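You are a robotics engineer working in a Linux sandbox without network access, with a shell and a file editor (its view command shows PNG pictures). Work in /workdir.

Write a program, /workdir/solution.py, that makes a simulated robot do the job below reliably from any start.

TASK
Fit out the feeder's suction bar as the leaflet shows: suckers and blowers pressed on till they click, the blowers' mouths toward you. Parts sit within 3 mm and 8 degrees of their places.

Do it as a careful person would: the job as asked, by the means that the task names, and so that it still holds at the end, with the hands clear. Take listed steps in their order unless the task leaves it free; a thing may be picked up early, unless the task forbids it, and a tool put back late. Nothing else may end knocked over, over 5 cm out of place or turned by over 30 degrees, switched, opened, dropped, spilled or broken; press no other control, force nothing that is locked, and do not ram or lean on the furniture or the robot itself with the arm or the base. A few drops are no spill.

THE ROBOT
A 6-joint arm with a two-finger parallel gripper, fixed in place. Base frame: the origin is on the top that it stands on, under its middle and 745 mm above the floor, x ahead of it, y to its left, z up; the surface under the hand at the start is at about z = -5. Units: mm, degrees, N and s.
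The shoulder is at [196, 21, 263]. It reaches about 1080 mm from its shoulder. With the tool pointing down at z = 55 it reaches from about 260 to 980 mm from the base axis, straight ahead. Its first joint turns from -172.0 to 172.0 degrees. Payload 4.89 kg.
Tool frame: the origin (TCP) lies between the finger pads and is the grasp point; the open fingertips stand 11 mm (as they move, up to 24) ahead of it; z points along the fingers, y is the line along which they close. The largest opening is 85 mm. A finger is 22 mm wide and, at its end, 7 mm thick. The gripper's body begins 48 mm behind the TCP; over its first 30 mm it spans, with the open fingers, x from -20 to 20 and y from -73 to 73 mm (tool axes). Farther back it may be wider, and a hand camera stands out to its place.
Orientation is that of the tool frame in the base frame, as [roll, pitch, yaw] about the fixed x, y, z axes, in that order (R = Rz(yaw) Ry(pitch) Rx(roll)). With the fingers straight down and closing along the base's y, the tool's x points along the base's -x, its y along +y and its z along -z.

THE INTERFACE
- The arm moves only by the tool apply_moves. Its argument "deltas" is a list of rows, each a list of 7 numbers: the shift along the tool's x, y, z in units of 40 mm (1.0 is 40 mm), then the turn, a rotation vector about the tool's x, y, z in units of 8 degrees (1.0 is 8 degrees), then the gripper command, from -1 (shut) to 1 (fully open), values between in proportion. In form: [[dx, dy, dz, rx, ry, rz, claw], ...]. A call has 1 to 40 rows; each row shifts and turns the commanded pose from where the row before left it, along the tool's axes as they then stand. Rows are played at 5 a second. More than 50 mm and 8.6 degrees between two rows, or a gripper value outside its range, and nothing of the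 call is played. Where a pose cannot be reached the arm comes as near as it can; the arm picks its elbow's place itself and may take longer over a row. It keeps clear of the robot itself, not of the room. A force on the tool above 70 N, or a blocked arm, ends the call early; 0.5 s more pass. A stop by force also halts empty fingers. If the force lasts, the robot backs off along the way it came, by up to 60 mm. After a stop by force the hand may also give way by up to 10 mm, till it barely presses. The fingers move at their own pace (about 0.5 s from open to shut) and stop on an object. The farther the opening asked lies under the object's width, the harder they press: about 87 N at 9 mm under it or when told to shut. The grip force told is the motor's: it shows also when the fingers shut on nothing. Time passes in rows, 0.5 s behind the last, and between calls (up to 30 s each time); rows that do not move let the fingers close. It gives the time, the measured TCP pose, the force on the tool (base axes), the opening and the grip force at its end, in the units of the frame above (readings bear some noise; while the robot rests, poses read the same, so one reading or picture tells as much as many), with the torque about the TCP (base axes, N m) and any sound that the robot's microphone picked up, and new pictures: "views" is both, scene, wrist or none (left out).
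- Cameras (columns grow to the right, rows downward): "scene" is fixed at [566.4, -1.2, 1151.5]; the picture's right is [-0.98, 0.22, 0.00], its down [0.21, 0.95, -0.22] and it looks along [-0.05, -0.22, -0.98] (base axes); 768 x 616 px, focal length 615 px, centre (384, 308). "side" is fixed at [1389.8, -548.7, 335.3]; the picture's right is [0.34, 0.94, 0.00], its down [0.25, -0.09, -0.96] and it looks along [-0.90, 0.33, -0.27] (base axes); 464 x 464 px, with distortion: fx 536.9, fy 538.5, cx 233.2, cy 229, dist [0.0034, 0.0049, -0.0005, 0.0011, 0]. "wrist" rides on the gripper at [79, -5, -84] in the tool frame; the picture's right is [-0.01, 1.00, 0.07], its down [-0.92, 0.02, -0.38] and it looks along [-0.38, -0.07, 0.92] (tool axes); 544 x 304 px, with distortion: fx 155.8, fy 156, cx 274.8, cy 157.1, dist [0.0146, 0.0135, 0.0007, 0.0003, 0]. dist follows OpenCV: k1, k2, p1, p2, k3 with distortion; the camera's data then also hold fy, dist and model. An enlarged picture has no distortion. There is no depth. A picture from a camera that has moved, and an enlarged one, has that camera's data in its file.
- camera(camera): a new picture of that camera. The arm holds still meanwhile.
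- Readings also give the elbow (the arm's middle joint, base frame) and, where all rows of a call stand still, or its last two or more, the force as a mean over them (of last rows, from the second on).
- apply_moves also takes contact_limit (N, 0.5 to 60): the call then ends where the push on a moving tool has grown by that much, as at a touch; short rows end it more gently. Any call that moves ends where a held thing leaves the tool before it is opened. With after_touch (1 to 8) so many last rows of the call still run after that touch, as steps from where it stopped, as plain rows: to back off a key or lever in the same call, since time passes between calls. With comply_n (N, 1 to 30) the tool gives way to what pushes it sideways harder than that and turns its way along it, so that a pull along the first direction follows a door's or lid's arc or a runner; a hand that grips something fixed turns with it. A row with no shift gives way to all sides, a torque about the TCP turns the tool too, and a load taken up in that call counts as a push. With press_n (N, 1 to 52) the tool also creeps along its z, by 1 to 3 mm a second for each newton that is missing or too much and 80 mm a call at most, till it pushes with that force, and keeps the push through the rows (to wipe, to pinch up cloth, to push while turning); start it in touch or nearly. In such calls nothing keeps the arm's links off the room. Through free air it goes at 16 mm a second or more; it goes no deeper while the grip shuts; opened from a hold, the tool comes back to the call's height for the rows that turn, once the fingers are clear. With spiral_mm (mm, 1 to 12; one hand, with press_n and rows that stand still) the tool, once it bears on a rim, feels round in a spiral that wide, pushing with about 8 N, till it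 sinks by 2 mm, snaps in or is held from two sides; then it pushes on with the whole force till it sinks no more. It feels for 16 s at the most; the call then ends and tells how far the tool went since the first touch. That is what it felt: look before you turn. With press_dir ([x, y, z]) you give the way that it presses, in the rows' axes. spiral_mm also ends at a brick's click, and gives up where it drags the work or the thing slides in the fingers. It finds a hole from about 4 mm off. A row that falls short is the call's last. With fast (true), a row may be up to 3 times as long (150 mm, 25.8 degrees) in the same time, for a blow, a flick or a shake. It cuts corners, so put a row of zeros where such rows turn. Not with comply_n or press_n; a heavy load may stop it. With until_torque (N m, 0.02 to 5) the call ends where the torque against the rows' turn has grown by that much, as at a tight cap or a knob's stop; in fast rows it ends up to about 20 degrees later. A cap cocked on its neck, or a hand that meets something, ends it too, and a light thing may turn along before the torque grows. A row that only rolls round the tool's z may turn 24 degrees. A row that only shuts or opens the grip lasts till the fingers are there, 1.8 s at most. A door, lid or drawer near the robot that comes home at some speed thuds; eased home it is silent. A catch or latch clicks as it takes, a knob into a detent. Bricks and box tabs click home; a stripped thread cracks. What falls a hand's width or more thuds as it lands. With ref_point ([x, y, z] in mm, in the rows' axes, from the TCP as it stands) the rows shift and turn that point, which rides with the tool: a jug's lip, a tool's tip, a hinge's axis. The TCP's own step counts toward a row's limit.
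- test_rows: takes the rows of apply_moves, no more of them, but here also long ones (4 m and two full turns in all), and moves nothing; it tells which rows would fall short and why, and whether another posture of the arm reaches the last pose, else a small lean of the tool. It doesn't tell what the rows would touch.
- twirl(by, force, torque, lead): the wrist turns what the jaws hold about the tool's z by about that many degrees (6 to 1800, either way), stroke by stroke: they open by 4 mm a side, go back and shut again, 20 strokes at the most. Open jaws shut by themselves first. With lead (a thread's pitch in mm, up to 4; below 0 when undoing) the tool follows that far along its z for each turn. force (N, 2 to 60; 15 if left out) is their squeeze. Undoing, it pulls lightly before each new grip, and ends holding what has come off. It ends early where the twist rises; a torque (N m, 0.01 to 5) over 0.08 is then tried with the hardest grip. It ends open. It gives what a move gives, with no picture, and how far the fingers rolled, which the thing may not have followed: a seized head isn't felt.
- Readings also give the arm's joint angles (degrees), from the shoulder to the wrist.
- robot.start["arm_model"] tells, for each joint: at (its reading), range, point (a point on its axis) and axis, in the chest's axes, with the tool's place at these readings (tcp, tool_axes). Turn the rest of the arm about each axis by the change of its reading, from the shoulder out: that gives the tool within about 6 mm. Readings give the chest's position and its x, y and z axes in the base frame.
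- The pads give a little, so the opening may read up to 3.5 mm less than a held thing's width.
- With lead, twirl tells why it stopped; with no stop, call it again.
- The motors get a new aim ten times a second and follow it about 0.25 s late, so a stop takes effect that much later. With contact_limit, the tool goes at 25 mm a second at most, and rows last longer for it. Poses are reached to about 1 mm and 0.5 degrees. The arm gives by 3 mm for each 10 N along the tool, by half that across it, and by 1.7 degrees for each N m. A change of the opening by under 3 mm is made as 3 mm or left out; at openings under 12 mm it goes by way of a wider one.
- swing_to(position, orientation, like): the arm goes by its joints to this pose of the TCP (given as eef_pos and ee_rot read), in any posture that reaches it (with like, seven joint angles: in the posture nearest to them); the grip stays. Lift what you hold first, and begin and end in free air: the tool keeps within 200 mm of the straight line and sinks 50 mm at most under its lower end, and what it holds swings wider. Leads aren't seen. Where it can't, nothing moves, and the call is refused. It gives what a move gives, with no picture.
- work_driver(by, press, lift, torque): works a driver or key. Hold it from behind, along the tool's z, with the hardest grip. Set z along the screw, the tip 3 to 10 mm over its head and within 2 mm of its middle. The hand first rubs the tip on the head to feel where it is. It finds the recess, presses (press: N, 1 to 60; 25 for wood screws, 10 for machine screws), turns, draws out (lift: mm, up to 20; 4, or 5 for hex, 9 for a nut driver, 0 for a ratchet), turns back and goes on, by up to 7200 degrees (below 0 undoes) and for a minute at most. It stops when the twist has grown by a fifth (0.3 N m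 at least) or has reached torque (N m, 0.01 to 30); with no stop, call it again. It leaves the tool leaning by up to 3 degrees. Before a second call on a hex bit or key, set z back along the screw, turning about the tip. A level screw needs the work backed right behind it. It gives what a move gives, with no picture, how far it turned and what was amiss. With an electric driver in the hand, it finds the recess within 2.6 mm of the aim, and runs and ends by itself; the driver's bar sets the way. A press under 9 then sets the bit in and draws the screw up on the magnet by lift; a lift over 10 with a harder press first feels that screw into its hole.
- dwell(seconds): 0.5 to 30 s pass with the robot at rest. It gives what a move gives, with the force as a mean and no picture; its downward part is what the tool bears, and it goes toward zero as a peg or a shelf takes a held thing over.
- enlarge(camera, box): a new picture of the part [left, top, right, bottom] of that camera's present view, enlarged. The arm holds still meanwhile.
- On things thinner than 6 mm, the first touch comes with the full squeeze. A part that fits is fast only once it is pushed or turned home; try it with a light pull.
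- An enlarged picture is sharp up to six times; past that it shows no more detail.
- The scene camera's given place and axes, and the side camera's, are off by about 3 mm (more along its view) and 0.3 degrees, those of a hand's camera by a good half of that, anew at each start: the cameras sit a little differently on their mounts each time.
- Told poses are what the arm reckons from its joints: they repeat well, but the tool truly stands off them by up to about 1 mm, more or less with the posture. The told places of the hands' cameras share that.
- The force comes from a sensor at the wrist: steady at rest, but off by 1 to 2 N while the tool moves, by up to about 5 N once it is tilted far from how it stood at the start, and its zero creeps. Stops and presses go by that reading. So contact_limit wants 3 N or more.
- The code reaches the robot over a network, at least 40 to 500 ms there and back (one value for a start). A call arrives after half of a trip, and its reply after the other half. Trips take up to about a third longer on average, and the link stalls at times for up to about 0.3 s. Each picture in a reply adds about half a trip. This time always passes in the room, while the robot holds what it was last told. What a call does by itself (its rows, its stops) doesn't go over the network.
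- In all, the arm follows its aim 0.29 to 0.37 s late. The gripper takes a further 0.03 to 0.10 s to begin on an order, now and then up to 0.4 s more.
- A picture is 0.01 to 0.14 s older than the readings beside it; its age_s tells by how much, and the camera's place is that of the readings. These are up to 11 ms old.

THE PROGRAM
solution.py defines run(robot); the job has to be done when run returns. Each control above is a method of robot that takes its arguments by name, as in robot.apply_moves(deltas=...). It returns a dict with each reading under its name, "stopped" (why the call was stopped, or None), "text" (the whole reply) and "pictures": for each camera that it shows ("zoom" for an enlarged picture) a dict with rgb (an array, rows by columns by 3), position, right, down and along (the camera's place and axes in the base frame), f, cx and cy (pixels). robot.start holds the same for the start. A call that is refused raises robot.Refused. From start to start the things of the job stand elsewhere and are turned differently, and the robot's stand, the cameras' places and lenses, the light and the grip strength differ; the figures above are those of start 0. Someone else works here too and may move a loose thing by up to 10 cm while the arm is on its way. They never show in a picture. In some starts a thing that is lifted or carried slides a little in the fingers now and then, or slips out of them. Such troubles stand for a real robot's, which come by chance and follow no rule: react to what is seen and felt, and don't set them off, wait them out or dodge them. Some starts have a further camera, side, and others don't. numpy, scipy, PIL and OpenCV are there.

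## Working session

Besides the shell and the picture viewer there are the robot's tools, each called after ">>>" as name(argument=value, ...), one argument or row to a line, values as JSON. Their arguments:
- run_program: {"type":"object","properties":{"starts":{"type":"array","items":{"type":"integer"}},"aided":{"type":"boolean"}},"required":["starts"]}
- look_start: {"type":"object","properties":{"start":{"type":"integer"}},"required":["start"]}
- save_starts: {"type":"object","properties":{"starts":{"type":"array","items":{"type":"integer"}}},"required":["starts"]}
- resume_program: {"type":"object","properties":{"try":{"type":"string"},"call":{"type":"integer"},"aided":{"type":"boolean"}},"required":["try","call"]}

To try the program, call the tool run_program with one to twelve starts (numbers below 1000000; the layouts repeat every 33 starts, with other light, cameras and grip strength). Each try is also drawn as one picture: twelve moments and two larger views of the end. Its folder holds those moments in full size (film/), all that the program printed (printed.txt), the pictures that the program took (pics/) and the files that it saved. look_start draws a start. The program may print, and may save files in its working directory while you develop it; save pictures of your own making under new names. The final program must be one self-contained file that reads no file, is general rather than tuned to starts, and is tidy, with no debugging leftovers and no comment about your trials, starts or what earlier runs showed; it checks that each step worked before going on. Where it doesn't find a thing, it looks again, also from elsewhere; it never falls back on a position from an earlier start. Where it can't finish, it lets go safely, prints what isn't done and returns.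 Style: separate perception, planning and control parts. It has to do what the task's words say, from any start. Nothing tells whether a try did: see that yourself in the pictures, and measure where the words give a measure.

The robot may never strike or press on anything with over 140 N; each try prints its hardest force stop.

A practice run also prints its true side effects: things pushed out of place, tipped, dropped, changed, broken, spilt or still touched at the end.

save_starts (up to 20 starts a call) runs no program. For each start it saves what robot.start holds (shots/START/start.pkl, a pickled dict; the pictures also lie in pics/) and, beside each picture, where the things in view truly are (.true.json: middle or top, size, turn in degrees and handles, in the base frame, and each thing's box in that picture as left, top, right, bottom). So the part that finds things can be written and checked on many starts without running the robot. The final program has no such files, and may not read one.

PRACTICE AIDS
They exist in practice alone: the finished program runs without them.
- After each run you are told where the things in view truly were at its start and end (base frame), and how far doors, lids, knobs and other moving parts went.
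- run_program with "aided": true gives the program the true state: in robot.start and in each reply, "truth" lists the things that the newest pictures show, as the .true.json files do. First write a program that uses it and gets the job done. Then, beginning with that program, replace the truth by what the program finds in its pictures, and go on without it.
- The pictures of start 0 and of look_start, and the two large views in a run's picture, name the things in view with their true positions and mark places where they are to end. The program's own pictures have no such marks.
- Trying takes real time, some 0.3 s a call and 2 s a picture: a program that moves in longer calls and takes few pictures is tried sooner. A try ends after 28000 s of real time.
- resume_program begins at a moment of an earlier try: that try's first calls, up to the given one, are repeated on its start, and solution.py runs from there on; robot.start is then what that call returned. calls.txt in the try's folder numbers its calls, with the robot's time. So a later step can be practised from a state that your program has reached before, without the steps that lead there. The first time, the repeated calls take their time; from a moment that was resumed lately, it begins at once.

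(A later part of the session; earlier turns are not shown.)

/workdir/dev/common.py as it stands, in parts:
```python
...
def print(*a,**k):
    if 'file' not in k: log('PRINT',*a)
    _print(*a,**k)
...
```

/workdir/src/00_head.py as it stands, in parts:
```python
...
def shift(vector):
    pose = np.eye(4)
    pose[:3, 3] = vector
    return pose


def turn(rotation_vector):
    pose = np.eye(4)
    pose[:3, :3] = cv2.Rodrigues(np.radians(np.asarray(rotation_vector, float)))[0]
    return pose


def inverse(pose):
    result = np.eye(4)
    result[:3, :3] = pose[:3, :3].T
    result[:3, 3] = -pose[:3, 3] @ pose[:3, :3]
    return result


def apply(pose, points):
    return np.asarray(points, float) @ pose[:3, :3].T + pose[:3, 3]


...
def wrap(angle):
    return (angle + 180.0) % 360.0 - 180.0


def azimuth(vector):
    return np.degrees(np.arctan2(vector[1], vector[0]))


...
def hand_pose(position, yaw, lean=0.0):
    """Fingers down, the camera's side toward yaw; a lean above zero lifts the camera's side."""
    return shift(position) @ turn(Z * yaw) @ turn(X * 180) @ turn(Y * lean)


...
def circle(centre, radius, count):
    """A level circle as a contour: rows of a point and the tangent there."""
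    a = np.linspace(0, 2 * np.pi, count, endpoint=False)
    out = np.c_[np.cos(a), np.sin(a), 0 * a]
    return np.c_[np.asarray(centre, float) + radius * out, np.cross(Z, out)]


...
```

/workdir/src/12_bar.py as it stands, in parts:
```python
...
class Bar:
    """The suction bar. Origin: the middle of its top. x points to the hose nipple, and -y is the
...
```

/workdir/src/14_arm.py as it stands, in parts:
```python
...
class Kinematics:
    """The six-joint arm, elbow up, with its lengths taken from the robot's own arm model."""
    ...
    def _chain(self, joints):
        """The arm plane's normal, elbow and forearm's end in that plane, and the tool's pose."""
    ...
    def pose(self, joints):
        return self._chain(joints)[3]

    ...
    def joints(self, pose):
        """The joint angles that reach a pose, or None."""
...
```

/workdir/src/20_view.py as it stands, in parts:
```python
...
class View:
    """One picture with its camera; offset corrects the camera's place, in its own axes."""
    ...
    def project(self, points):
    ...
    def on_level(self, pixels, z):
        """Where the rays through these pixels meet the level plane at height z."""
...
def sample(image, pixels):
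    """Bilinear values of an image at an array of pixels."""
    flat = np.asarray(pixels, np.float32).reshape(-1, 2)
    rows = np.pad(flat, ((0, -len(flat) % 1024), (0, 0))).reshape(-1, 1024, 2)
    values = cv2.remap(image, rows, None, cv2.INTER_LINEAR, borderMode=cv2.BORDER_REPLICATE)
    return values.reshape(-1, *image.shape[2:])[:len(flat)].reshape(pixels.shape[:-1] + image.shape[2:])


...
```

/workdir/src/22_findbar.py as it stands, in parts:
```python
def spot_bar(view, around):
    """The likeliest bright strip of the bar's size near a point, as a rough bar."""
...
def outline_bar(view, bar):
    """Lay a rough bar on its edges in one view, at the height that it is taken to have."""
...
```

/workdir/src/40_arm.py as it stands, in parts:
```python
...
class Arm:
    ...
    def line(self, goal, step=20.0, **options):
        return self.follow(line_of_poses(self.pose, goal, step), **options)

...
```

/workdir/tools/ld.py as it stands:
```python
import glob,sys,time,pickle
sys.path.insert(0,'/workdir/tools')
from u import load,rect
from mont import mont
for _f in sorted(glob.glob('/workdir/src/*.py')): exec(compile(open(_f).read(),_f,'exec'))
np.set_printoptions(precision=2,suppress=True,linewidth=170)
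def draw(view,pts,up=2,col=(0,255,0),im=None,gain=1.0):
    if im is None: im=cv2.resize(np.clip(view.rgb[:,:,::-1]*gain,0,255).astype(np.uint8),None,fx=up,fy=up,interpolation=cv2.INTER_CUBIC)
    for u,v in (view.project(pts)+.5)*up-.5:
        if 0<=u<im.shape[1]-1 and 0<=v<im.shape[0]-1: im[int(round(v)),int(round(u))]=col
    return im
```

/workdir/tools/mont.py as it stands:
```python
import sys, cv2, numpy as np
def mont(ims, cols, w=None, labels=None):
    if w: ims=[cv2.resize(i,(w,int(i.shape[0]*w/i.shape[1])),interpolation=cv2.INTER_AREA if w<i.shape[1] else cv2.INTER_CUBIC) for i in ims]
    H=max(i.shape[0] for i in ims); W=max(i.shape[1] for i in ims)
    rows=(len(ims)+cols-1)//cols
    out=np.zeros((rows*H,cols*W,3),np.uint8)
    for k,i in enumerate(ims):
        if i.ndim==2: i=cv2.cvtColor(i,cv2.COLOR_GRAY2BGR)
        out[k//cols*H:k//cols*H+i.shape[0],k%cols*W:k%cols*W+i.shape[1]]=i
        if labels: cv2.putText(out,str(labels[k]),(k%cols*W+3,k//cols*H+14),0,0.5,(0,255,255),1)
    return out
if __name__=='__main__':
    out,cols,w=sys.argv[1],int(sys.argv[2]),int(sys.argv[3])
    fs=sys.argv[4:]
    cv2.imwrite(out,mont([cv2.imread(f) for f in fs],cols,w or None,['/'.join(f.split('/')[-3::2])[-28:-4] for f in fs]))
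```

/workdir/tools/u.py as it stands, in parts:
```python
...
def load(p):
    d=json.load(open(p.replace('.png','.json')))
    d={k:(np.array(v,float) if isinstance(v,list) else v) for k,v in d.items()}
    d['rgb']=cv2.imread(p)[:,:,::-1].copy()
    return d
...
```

View /tmp/m.png

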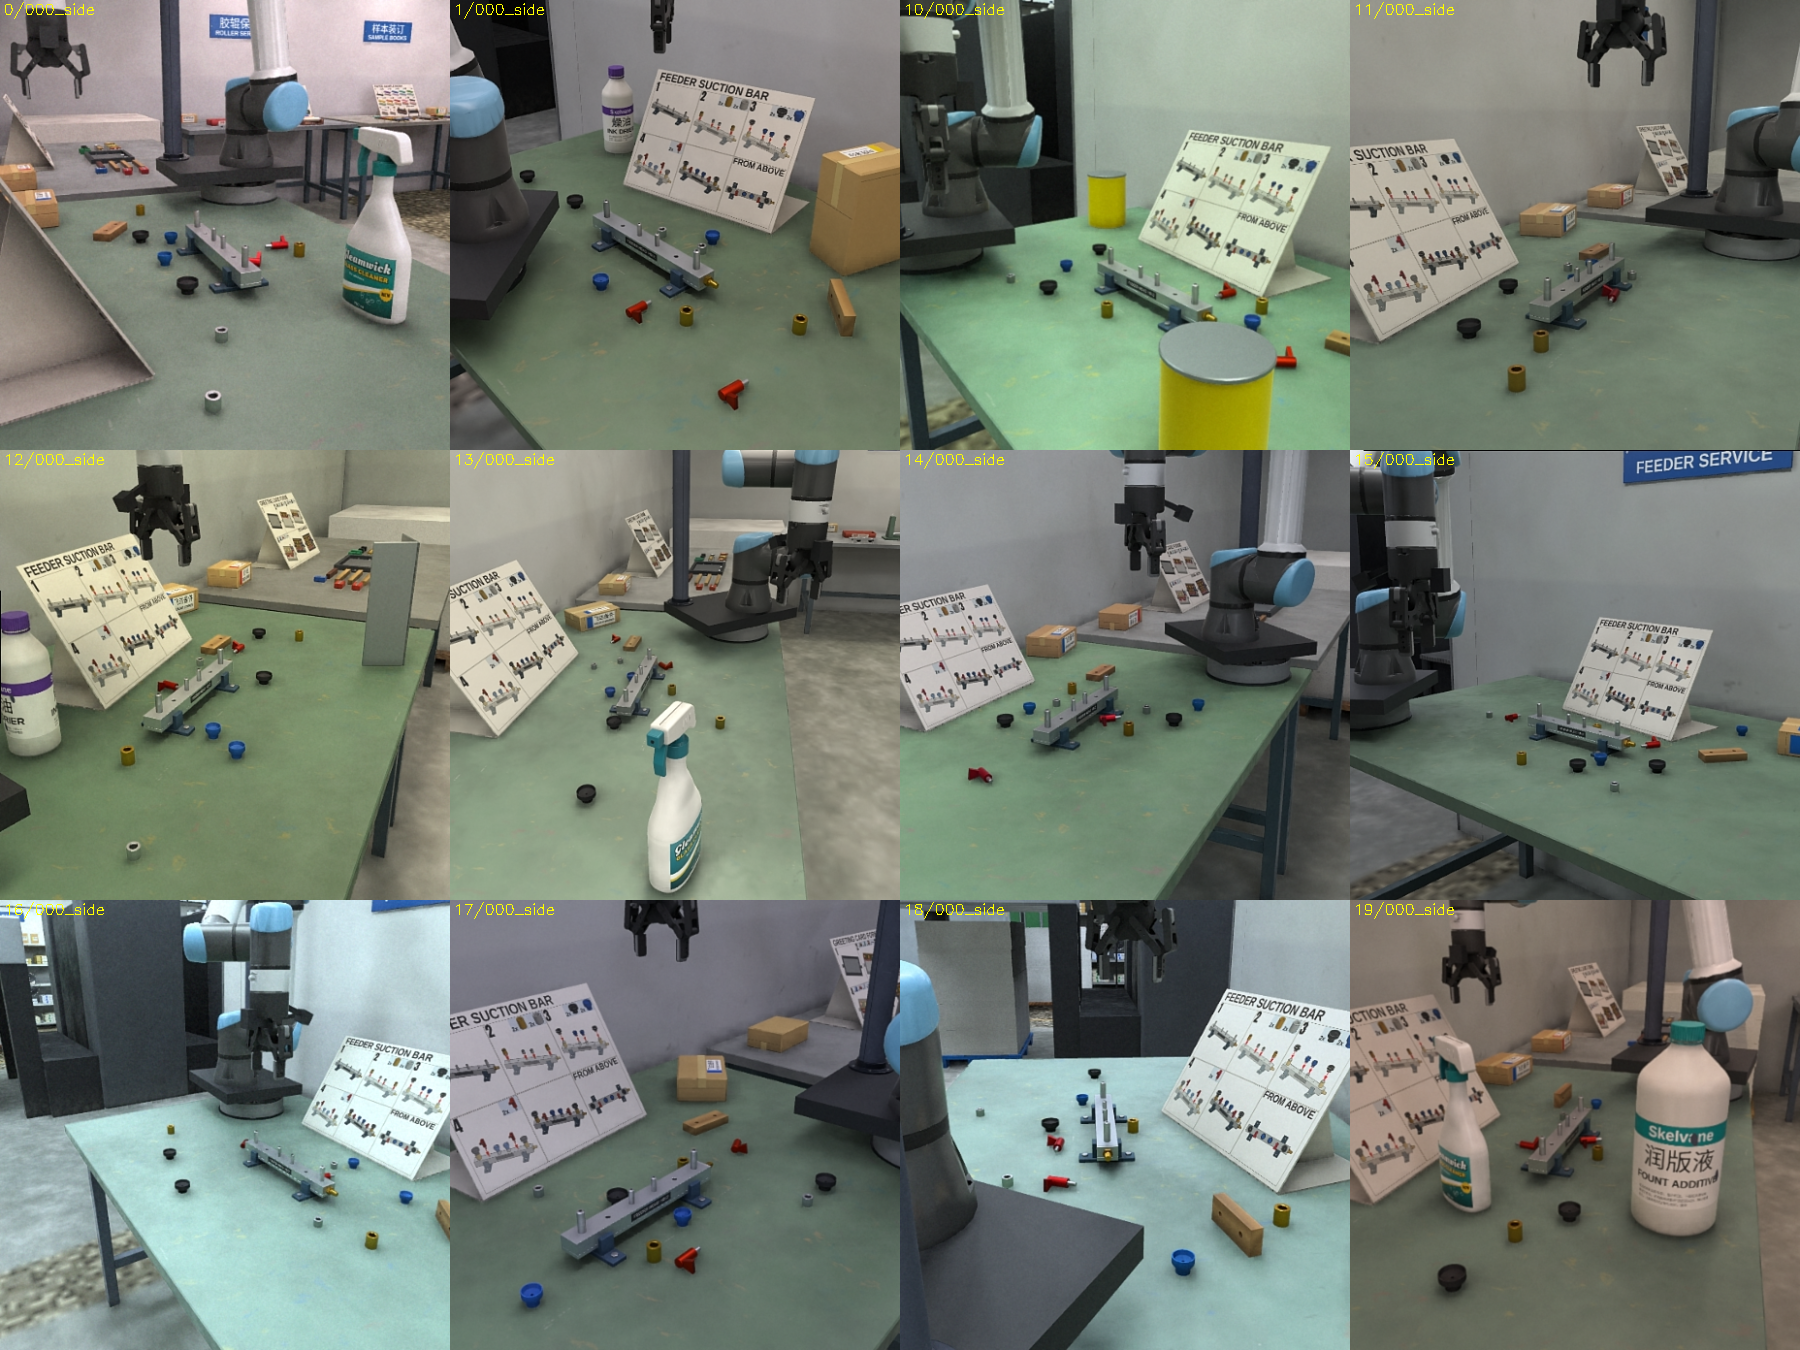

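```bash
cd /workdir && cat tools/u.py && python3 - <<'E'
import json
for s in (5,12):
    d=json.load(open(f'shots/{s}/pics/000_scene.true.json'))
    print(json.dumps(d)[:2500])
E
grep -h -B2 -A2 blocked runs/011_start5/log.txt runs/014_start12/log.txt runs/014_start5/log.txt | cut -c1-200 | head -50
```

```text
import json, cv2, numpy as np
np.set_printoptions(precision=2,suppress=True,linewidth=160)
def load(p):
    d=json.load(open(p.replace('.png','.json')))
    d={k:(np.array(v,float) if isinstance(v,list) else v) for k,v in d.items()}
    d['rgb']=cv2.imread(p)[:,:,::-1].copy()
    return d
def ray(c,u,v):
    d=c['right']*(u-c['cx'])/c['f']+c['down']*(v-c['cy'])/c.get('fy',c['f'])+c['along']
    return c['position'],d/np.linalg.norm(d)
def tri(rays):
    A=np.zeros((3,3));b=np.zeros(3)
    for o,d in rays:
        M=np.eye(3)-np.outer(d,d);A+=M;b+=M@o
    return np.linalg.solve(A,b)
def plane(c,u,v,z):
    o,d=ray(c,u,v);return o+d*(z-o[2])/d[2]
def proj(c,X):
    R=np.c_[c['right'],c['down'],c['along']]
    d=(X-c['position'])@R
    return np.stack([c['cx']-.5+c['f']*d[...,0]/d[...,2],c['cy']-.5+c['f']*d[...,1]/d[...,2]],-1)
def rect(c,o,ex,ey,xr,yr,ppm,grid=5,gain=1):
    xs=np.arange(xr[0],xr[1],1/ppm);ys=np.arange(yr[1],yr[0],-1/ppm)
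    X=np.array(o)+xs[None,:,None]*np.array(ex)+ys[:,None,None]*np.array(ey)
    uv=proj(c,X).astype(np.float32)
    im=cv2.remap(np.ascontiguousarray(c['rgb'][:,:,::-1]),uv,None,cv2.INTER_CUBIC)
    im=np.clip(im*float(gain),0,255).astype(np.uint8)
    ov=im.copy()
    for x in range(int(np.ceil(xr[0]/grid))*grid,int(xr[1]),grid):
        u=int(round((x-xr[0])*ppm));cv2.line(ov,(u,0),(u,9999),(0,255,255),1)
    for y in range(int(np.ceil(yr[0]/grid))*grid,int(yr[1]),grid):
        v=int(round((yr[1]-y)*ppm));cv2.line(ov,(0,v),(9999,v),(0,255,255),1)
    im=cv2.addWeighted(im,.8,ov,.2,0)
    for x in range(int(np.ceil(xr[0]/grid))*grid,int(xr[1]),grid): cv2.putText(im,str(x),(int((x-xr[0])*ppm)+1,10),0,.35,(255,255,255))
    for y in range(int(np.ceil(yr[0]/grid))*grid,int(yr[1]),grid): cv2.putText(im,str(y),(0,int((yr[1]-y)*ppm)-1),0,.35,(255,255,255))
    return im
{"time_s": 0.0, "things": [{"name": "long brass sleeve", "centre": [106.0, -372.0, 5.0], "size": [22.0, 22.0, 26.0], "yaw": 165.0, "tilt": 0, "foot_top_z": [-8.0, 18.0], "box": [205, 273, 221, 289]}, {"name": "short steel sleeve", "centre": [634.0, -462.0, 0.0], "size": [18.0, 18.0, 16.0], "yaw": 75.0, "tilt": 0, "foot_top_z": [-8.0, 8.0], "box": [512, 351, 524, 363]}, {"name": "long brass sleeve", "centre": [755.0, -490.0, 5.0], "size": [22.0, 22.0, 26.0], "yaw": -169.0, "tilt": 0, "foot_top_z": [-8.0, 18.0], "box": [582, 370, 600, 386]}, {"name": "short steel sleeve", "centre": [402.0, -274.0, 0.0], "size": [18.0, 18.0, 16.0], "yaw": 51.0, "tilt": 0, "foot_top_z": [-8.0, 8.0], "box": [384, 234, 394, 247]}, {"name": "big black sucker", "centre": [222.0, -307.0, 3.0], "size": [36.0, 36.0, 22.0], "yaw": 175.0, "tilt": 0, "foot_top_z": [-8.0, 14.0], "box": [273, 238, 295, 260]}, {"name": "small blue sucker", "centre":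 [571.0, -616.0, 3.0], "size": [28.0, 28.0, 22.0], "yaw": -133.0, "tilt": 0, "foot_top_z": [-8.0, 14.0], "box": [468, 438, 486, 456]}, {"name": "red blower", "centre": [678.0, -221.0, 1.0], "size": [22.0, 32.0, 48.0], "yaw": -29.0, "tilt": 90, "foot_top_z": [-12.0, 14.0], "box": [542, 208, 561, 238]}, {"name": "big black sucker", "centre": [385.0, -180.0, 3.0], "size": [36.0, 36.0, 22.0], "yaw": -82.0, "tilt": 0, "foot_top_z": [-8.0, 14.0], "box": [373, 178, 394, 199]}, {"name": "small blue sucker", "centre": [481.0, -462.0, 3.0], "size": [28.0, 28.0, 22.0], "yaw": 173.0, "tilt": 0, "foot_top_z": [-8.0, 14.0], "box": [419, 340, 436, 357]}, {"name": "red blower", "centre": [604.0, -438.0, 1.0], "size": [22.0, 32.0, 48.0], "yaw": 141.0, "tilt": 90, "foot_top_z": [-12.0, 14.0], "box": [485, 327, 508, 358]}, {"name": "leaflet", "centre": [443.0, 5.0, 116.0], "size": [390.0, 179.0, 247.0], "yaw": -9.0, "tilt": 0, "foot_top_z": [-8.0, 239.0], "box": [309, 0, 566, 167]}, {"name": "drilled block", "centre": [814.0, -280.0, 1.0], "size": [99.0, 40.0, 18.0], "yaw": -47.0, "tilt": 0, "foot_top_z": [-8.0, 10.0], "box": [596, 232, 655, 291]}, {"name": "feeder spares pack", "centre": [950.0, -84.0, 21.0], "size": [169.0, 106.0, 58.0], "yaw": 15.0, "tilt": 0, "foot_top_z": [-8.0, 50.0], "box": [645, 118, 767, 200]}]}
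{"time_s": 0.0, "things": [{"name": "long brass sleeve", "centre": [1004.0, -38.0, 3.0], "size": [21.0, 21.0, 24.0], "yaw": 165.0, "tilt": 0, "foot_top_z": [-9.0, 15.0], "box": [515, 201, 530, 218]}, {"name": "short steel sleeve", "centre": [731.0, 51.0, -1.0], "size": [17.0, 17.0, 15.0], "yaw": -21.0, "tilt": 0, "foot_top_z": [-9.0, 6.0], "box": [340, 211, 351, 224]}, {"name": "long brass sleeve", "centre": [364.0, -125.0, 3.0], "size": [21.0, 21.0, 24.0], "yaw": 113.0, "tilt": 0, "foot_top_z": [-9.0, 15.0], "box": [150, 390, 168, 405]}, {"name": "short steel sleeve", "centre": [231.0, -285.0, -1.0], "size": [17.0, 17.0, 15.0], "yaw": -90.0, "tilt": 0, "foot_top_z": [-9.0, 6.0], "box": [96, 525, 111, 537]}, {"name": "big black sucker", "centre": [960.0, 54.0, 1.0], "size": [34.0, 34.0, 21.0], "yaw": -42.0, "tilt": 0, "foot_top_z": [-9.0, 12.0], "box": [466, 157, 487, 179]}, {"name": "small blue sucker", "centre": [479.0, -247.0, 1.0], "size": [26.0, 26.0, 21.0], "yaw": 153.0, "tilt": 0, "foot_top_z": [-9.0, 12.0], "box": [245, 437, 264, 455]}, {"name": "red blower", "centre": [845.0, 41.0, -1.0], "size": [21.0, 30.0, 45.0], "yaw": -79.0, "tilt": 90, "foot_top_z": [-13.0, 12.0], "box": [403, 185, 429, 212]}, {"name": "big black sucker", "centre": [737.0, -118.0, 1.0], "size": [34.0, 34.0, 21.0], "yaw": -174.0, "tilt": 0, "foot_top_z": [-9.0, 12.0], "box": [374, 299, 396, 321]}, {"name": "small blue sucker", "centre": [504.0, -178.0, 1.0], "size": [26.0, 26.0, 21.0], "yaw": -169.0, "tilt": 0, "foot_top_z": [-9.0, 12.0], "box": [247, 389, 265, 406]}, {"name": "red blower", "centre": [593.0, 8.0, -1.0], "size": [21.0, 30.0, 45.0], "yaw": 5.0, "tilt": 90, "foot_top_z": [-13.0, 12.0], "box": [260, 253, 285, 281]}, {"name": "leaflet", "centre": [617.0, 195.0, 120.0], "size": [408.0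, 187.0, 258.0], "yaw": 19.0, "tilt": 0, "foot_top_z": [-9.0, 249.0], "box": [119, 0, 382, 281]}, {"name": "drier bottle", "centre": [309.0, 35.0, 102.0], "size": [80.0, 80.0, 221.0], "yaw": -11.0, "tilt": 0, "foot_top_z": [-9.0, 213.0], "box": [103, 302, 124, 339]}, {"name": "drilled block", "centre": [837.0, 93.0, 0.0], "size": [94.0, 37.0, 17.0], "yaw": 14.0, "tilt": 0, "foot_top_z": [-9.0, 8.0], "box": [368, 148, 428, 199]}]}
    2 bar scene [ 449.3 -334.4   39.6] scale 0.988 support 0.86
    8    !! [] stopped in row 19: the arm was blocked; the commanded pose is now the measured one
    8    tour: skipped a pose [ 204.2 -296.   400. ] [ 345.3 -309.   418.5]
   38 bar seen 4 [ 446.2 -334.8   39.1] scale 0.991 support 0.64
--
    2 bar scene [575.4 -76.6  39.6] scale 0.927 support 0.87
   18    !! [] stopped in row 13: the arm was blocked; the commanded pose is now the measured one
   18    tour: skipped a pose [ 352.5 -152.8  400. ] [ 361.7 -147.3  399.7]
   47 bar seen 4 [570.3 -74.6  35.8] scale 0.934 support 0.87
--
  273    grip 30.0 of 30.8, 45 N [-0.5  0.1  1.5]
  285    !! ['heard: thud'] 
  306    !! [] stopped in row 24: the arm was blocked (upper arm on something outside); the commanded pos
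  306    tour: skipped a pose [ 352.  -153.9  400. ] [ 362.2 -166.1  402.5]
  306 {'name': 'long brass sleeve', 'centre': [330.0, -372.0, 1.0], 'size': [21.0, 21.0, 24.0], 'yaw': 150.0, 'tilt': 90, 'foot_top_z': [-13.0, 16.0]}
--
    2 bar scene [ 449.3 -334.4   39.6] scale 0.988 support 0.86
    8    !! [] stopped in row 19: the arm was blocked (upper arm on something outside); the commanded pos
    8    tour: skipped a pose [ 204.2 -296.   400. ] [ 343.3 -309.   418.5]
   38 bar seen 4 [ 446.3 -334.8   40. ] scale 0.990 support 0.67
--
  213    hover [ 687.7 -218.9    0.1] moved [-1.5  1.6  0. ] merit 0.72 ERR [-0.6 -0.1  0.1] tilt 90/90 yaw 151/-29.0
  221    grip 32.5 of 32.7, 26 N [-0.3  0.3  0.4]
  244    !! [] stopped in row 24: the arm was blocked (upper arm on something outside); the commanded pos
  244    tour: skipped a pose [ 200.7 -297.7  400. ] [ 234.9 -346.9  425.3]
  244 {'name': 'short steel sleeve', 'centre': [329.0, -567.0, 1.0], 'size': [18.0, 18.0, 16.0], 'yaw': 25.0, 'tilt': 90, 'foot_top_z': [-11.0, 13.0]}
```

```bash
cd /workdir && export OMP_NUM_THREADS=1 OPENBLAS_NUM_THREADS=1 && cat > /tmp/w1.py <<'E'
exec(open('/workdir/tools/ld.py').read())
import json
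out=[];B={}
for s in range(20):
    st=pickle.load(open(f'shots/{s}/start.pkl','rb'))
    v=View(st['pictures']['scene'])
    mid=v.on_level(v.centre,-5)
    bar,sup=outline_bar(v,spot_bar(v,mid))
    try:
        T=json.load(open(f'shots/{s}/pics/000_scene.true.json'))['things']+json.load(open(f'shots/{s}/pics/000_side.true.json'))['things']
        L=[t for t in T if t['name']=='leaflet'][0]
    except Exception as e: L=None
    if L and (np.array(L['centre'])-bar.centre)@bar.pose[:3,1]<0: bar=Bar(bar.pose@turn(Z*180),bar.scale)
    K=Kinematics(st); B[s]=(bar.pose,bar.scale)
    inv=inverse(bar.pose)
    print(s,'sup %.2f'%sup,'bar',bar.centre[:2].round(),'yaw %.0f'%azimuth(bar.pose[:3,0]),'root',apply(inv,K.root)[:2].round(),L and ('leaf',apply(inv,L['centre'])[:2].round(),round(wrap(L['yaw']-azimuth(bar.pose[:3,0])))),np.round(st['joint angles']))
    xs=np.arange(-1100,1100,4.);ys=np.arange(800,-700,-4.)
    G=apply(bar.pose,np.dstack([*np.meshgrid(xs,ys),np.full((len(ys),len(xs)),-45.)]))
    im=np.zeros((len(ys),len(xs),3),np.uint8)
    for c in ('wrist','side','scene'):
        if c not in st['pictures']: continue
        w=View(st['pictures'][c]); px=w.project(G); ok=np.all((px>0)&(px<w.size-1),-1)&((G-w.eye)@w.axes[:,2]>0)
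        im[ok]=sample(w.rgb,px)[ok][:,::-1]
    r=apply(inv,K.root); cv2.circle(im,(int((r[0]+1100)/4),int((800-r[1])/4)),55,(0,0,255),1)
    for y in (400,500,600): cv2.line(im,(0,(800-y)//4),(30,(800-y)//4),(0,255,255))
    cv2.imwrite(f'/tmp/wl{s:02d}.png',im)
print(K.root,K.shoulder_side,K.fore_side,K.wrist_side,K.upper,K.fore,K.wrist,K.hand)
E
python3 /tmp/w1.py && python3 tools/mont.py /tmp/m.png 4 480 /tmp/wl*.png
```

```text
0 sup 0.65 bar [ 531. -249.] yaw 1 root [-467.  256.] None [-81.   9.   0. 102. 111.  90. -81.]
1 sup 0.52 bar [328.  70.] yaw -41 root [-155. -230.] ('leaf', array([-124.,  300.]), 11) [ 29. -13.   0. 117. 104.  90.  29.]
2 sup 0.80 bar [ 267. -517.] yaw 144 root [ 474. -293.] ('leaf', array([-43., 312.]), 5) [-98.   3.   0.  98. 101.  90. -98.]
3 sup 0.74 bar [543.  11.] yaw -166 root [ 472. -103.] ('leaf', array([ 39., 296.]), -4) [-46.  12.   0. 101. 113.  90. -46.]
4 sup 0.70 bar [ 399. -311.] yaw 169 root [ 392. -241.] None [-75.   6.   0.  97. 103.  90. -75.]
5 sup 0.69 bar [ 449. -334.] yaw -13 root [-453.  243.] ('leaf', array([-80., 330.]), 4) [-21.  13.   0.  94. 107.  90. -21.]
6 sup 0.75 bar [567. 139.] yaw 41 root [-472.  230.] None [ 20.  -8.   0. 108. 101.  90.  20.]
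7 sup 0.84 bar [ 375. -388.] yaw -60 root [-494.  -77.] ('leaf', array([116., 344.]), 4) [-32.   6.   0. 103. 109.  90. -32.]
8 sup 0.85 bar [ 375. -355.] yaw 143 root [465. -94.] None [-90.  -5.   0. 114. 108.  90. -90.]
9 sup 0.85 bar [140. 544.] yaw 104 root [-508.  211.] None [100.   0.   0. 118. 118.  90. 100.]
10 sup 0.84 bar [ 341. -444.] yaw 102 root [492. 184.] None [-112.   12.    0.  102.  114.   90. -112.]
11 sup 0.79 bar [ 529. -178.] yaw 4 root [-457.  208.] None [-34.  -8.   0. 108. 100.  90. -34.]
12 sup 0.72 bar [575. -76.] yaw 13 root [-484.  194.] ('leaf', array([103., 254.]), 6) [-16.   8.   0. 110. 118.  90. -16.]
13 sup 0.69 bar [ 226. -481.] yaw 140 root [ 437. -260.] None [-44.   2.   0. 114. 116.  90. -44.]
14 sup 0.76 bar [537. 207.] yaw 43 root [-488.  177.] None [ 23.  -2.   0. 108. 106.  90.  23.]
15 sup 0.87 bar [ 567. -151.] yaw 146 root [504. 163.] None [-73.  18.   0.  94. 112.  90. -73.]
16 sup 0.16 bar [135. 649.] yaw 98 root [-633.  161.] ('leaf', array([-190.,  342.]), -5) [ 57.   9.   0. 108. 117.  90.  57.]
17 sup 0.78 bar [ 506. -268.] yaw 177 root [ 460. -245.] ('leaf', array([ 68., 345.]), 5) [-84.  -1.   0. 106. 105.  90. -84.]
18 sup 0.81 bar [562.  60.] yaw -149 root [ 460. -210.] ('leaf', array([ 25., 267.]), 18) [-17.  -1.   0. 114. 113.  90. -17.]
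19 sup 0.70 bar [ 544. -177.] yaw -173 root [ 459. -234.] ('leaf', array([-73., 320.]), -2) [-67.  15.   0.  99. 114.  90. -67.]
[ 59.9   0.1 263. ] 137.9379 6.955200000000017 134.04714 425.0671962838502 392.03814584230906 100.0639961728493 242.0237
```

View /tmp/m.png

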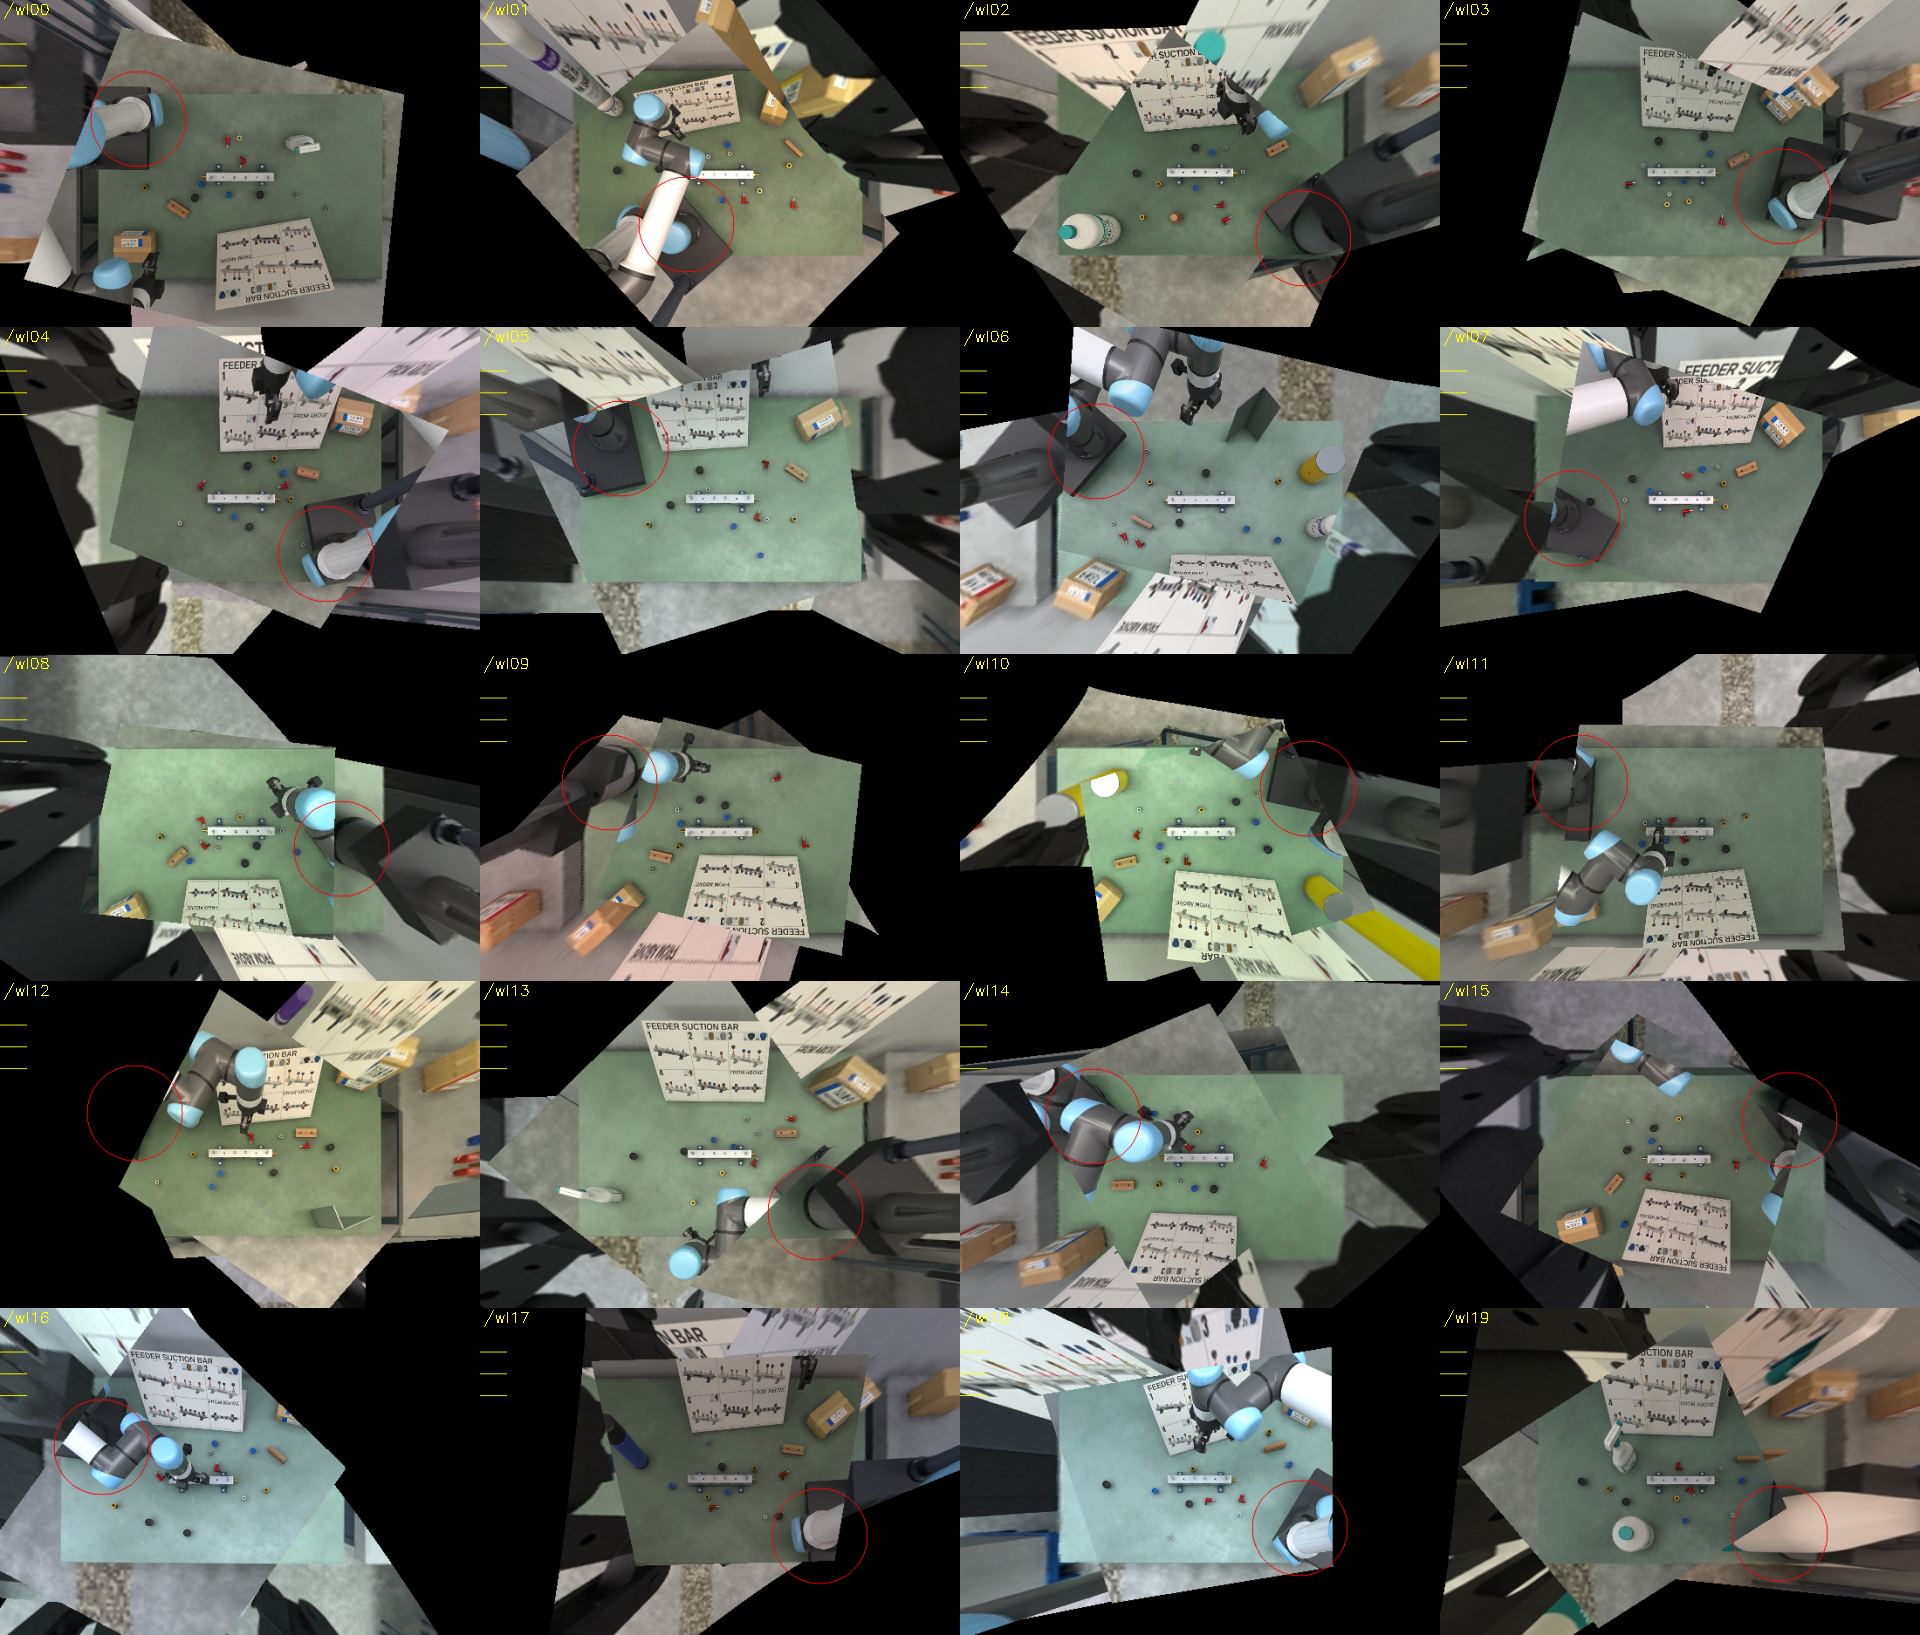

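```bash
cd /workdir && grep -h "bar felt" runs/014_start{5,12}/log.txt; grep -h " J " runs/015_start{5,12}/log.txt | cut -c1-230; grep -n -i "block" runs/014_start5/calls.txt | head; head -5 runs/014_start5/calls.txt | cut -c1-300; cat runs/014_start5/printed.txt | head -20; cat runs/015_start5/printed.txt | head
```

```text
   46 bar felt [ 446.3 -334.8   37.8] yaw -12.2 scale 0.991 support 0.67 [-1.8  0.2  1.4]
   57 bar felt [570.3 -74.6  34.5] yaw 13.6 scale 0.934 support 0.87 [-4.7 -1.3  0.9]
    8 26 [ 204.2 -296.   400. ] [ 346.6 -308.7  418.7] J [-88.  -26.6 116.8  90.1  90.  104.5] [-65.9 -12.7 105.1  92.5  89.5  59.8] gaps [20. 20. 20. 20. 20. 20. 20. 20. 20. 20. 20. 20. 20. 20. 20. 20. 20. 20. 20. 20. 20. 20. 20.
   14 28 [ 412.4 -500.4  400. ] [ 412.5 -500.1  400. ] J [ -67.5   14.6   80.1   94.7   90.  -145. ] [ -67.5   14.6   80.1   94.5   89.9 -145. ] gaps [20. 20. 20. 20. 20. 20. 20. 20. 20. 20. 20. 20. 20. 20. 20. 20. 20. 20. 20. 20.
   18 13 [ 703.1 -390.8  400. ] [ 703.1 -390.4  399.2] J [-41.6  36.1  48.7  84.8  90.  -29.1] [-41.4  36.   49.   85.1  90.3 -28.7] gaps [20. 20. 20. 20. 20. 20. 20. 20. 20. 20. 20. 20. 20.]
   21 12 [ 486.2 -168.4  400. ] [ 485.6 -169.2  399.8] J [-38.7  -6.9 103.2  96.3  90.   63.9] [-38.7  -7.  103.3  96.3  90.   63.9] gaps [20. 20. 20. 20. 20. 20. 20. 20. 20. 20. 20. 20.]
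    7 7 [819.8 -15.9 400. ] [819.6 -16.  399.3] J [-11.3  37.4  46.6  84.   90.  -24.8] [-11.3  37.6  46.2  83.6  90.2 -24.8] gaps [20. 20. 20. 20. 20. 20. 20.]
   11 13 [535.8  88.7 400. ] [535.9  89.7 398.9] J [ -5.5  -3.3 100.   96.7  90.   71. ] [ -5.4  -3.5 100.4  97.3  90.   71.1] gaps [20. 20. 20. 20. 20. 20. 20. 20. 20. 20. 20. 20. 20.]
   16 13 [ 352.5 -152.8  400. ] [ 363.4 -146.1  401. ] J [-51.5 -26.6 116.8  90.2  90.  115. ] [-49.5 -25.3 115.8  90.   89.6 112.7] gaps [20. 20. 20. 20. 20. 20. 20. 20. 20. 20. 20. 20. 20.]
   24 36 [ 615.  -241.9  400. ] [ 613.9 -242.5  399.9] J [ -36.3   13.6   81.5   95.    90.  -139.8] [ -36.3   13.5   81.5   95.    90.3 -139.5] gaps [20. 20. 20. 20. 20. 20. 20. 20. 20. 20. 20. 20. 20. 20. 20. 20. 20. 20. 20. 20.
1 2.1 s apply_moves
2 2.1 s camera
3 2.2 s camera
4 2.7 s enlarge
5 2.9 s camera
```

```bash
cd /workdir && export OMP_NUM_THREADS=1 OPENBLAS_NUM_THREADS=1 && cat > /tmp/w2.py <<'E'
exec(open('/workdir/tools/ld.py').read())
st=pickle.load(open(f'shots/5/start.pkl','rb'));K=Kinematics(st)
for c,yaw,J in (((446.3,-334.8,37.8),-12.2,[-65.9,-12.7,105.1,92.5,89.5,59.8]),((446.3,-334.8,37.8),-12.2,K.joints(hand_pose((234.9,-346.9,425.3),90))),((570.3,-74.6,34.5),13.6,[-49.5,-25.3,115.8,90.,89.6,112.7]),((570.3,-74.6,34.5),13.6,K.joints(hand_pose((362.2,-166.1,402.5),90)))):
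    inv=inverse(shift(c)@turn(Z*yaw)); side,elbow,wrist,tool=K._chain(np.array(J))
    e=apply(inv,elbow); s=inv[:3,:3]@side
    print(J,apply(inv,K.root),e,s,[ (round(e[1]+a*s[1]+r*abs(s[0]))) for a,r in ((205,60),(195,60),(180,58))],e[1]+138*s[1]+58, e+138*s)
E
python3 /tmp/w2.py; python3 tools/mont.py /tmp/m.png 2 900 runs/015_start5/film/06_8s.png runs/015_start12/film/08_24s.png shots/16/pics/000_side.png shots/15/pics/000_side.png
```

```text
[-65.9, -12.7, 105.1, 92.5, 89.5, 59.8] [-448.5   246.39  225.2 ] [-503.82  321.69  639.83] [0.81 0.59 0.  ] [491, 485, 475] 461.3913598249169 [-392.6   403.39  639.83]
[-83.43 -17.32 107.54  90.21  90.     6.57] [-448.5   246.39  225.2 ] [-489.21  366.22  630.95] [0.95 0.32 0.  ] [489, 486, 479] 468.61925128391283 [-358.55  410.62  630.95]
[-49.5, -25.3, 115.8, 90.0, 89.6, 112.7] [-478.26  193.28  228.5 ] [-560.44  355.27  612.77] [0.89 0.45 0.  ] [502, 497, 488] 475.70219449741563 [-437.37  417.7   612.77]
[-51.75 -24.13 115.07  90.93  90.    38.25] [-478.26  193.28  228.5 ] [-550.74  351.22  616.39] [0.91 0.42 0.  ] [491, 487, 479] 466.7745301964207 [-425.32  408.77  616.39]
```

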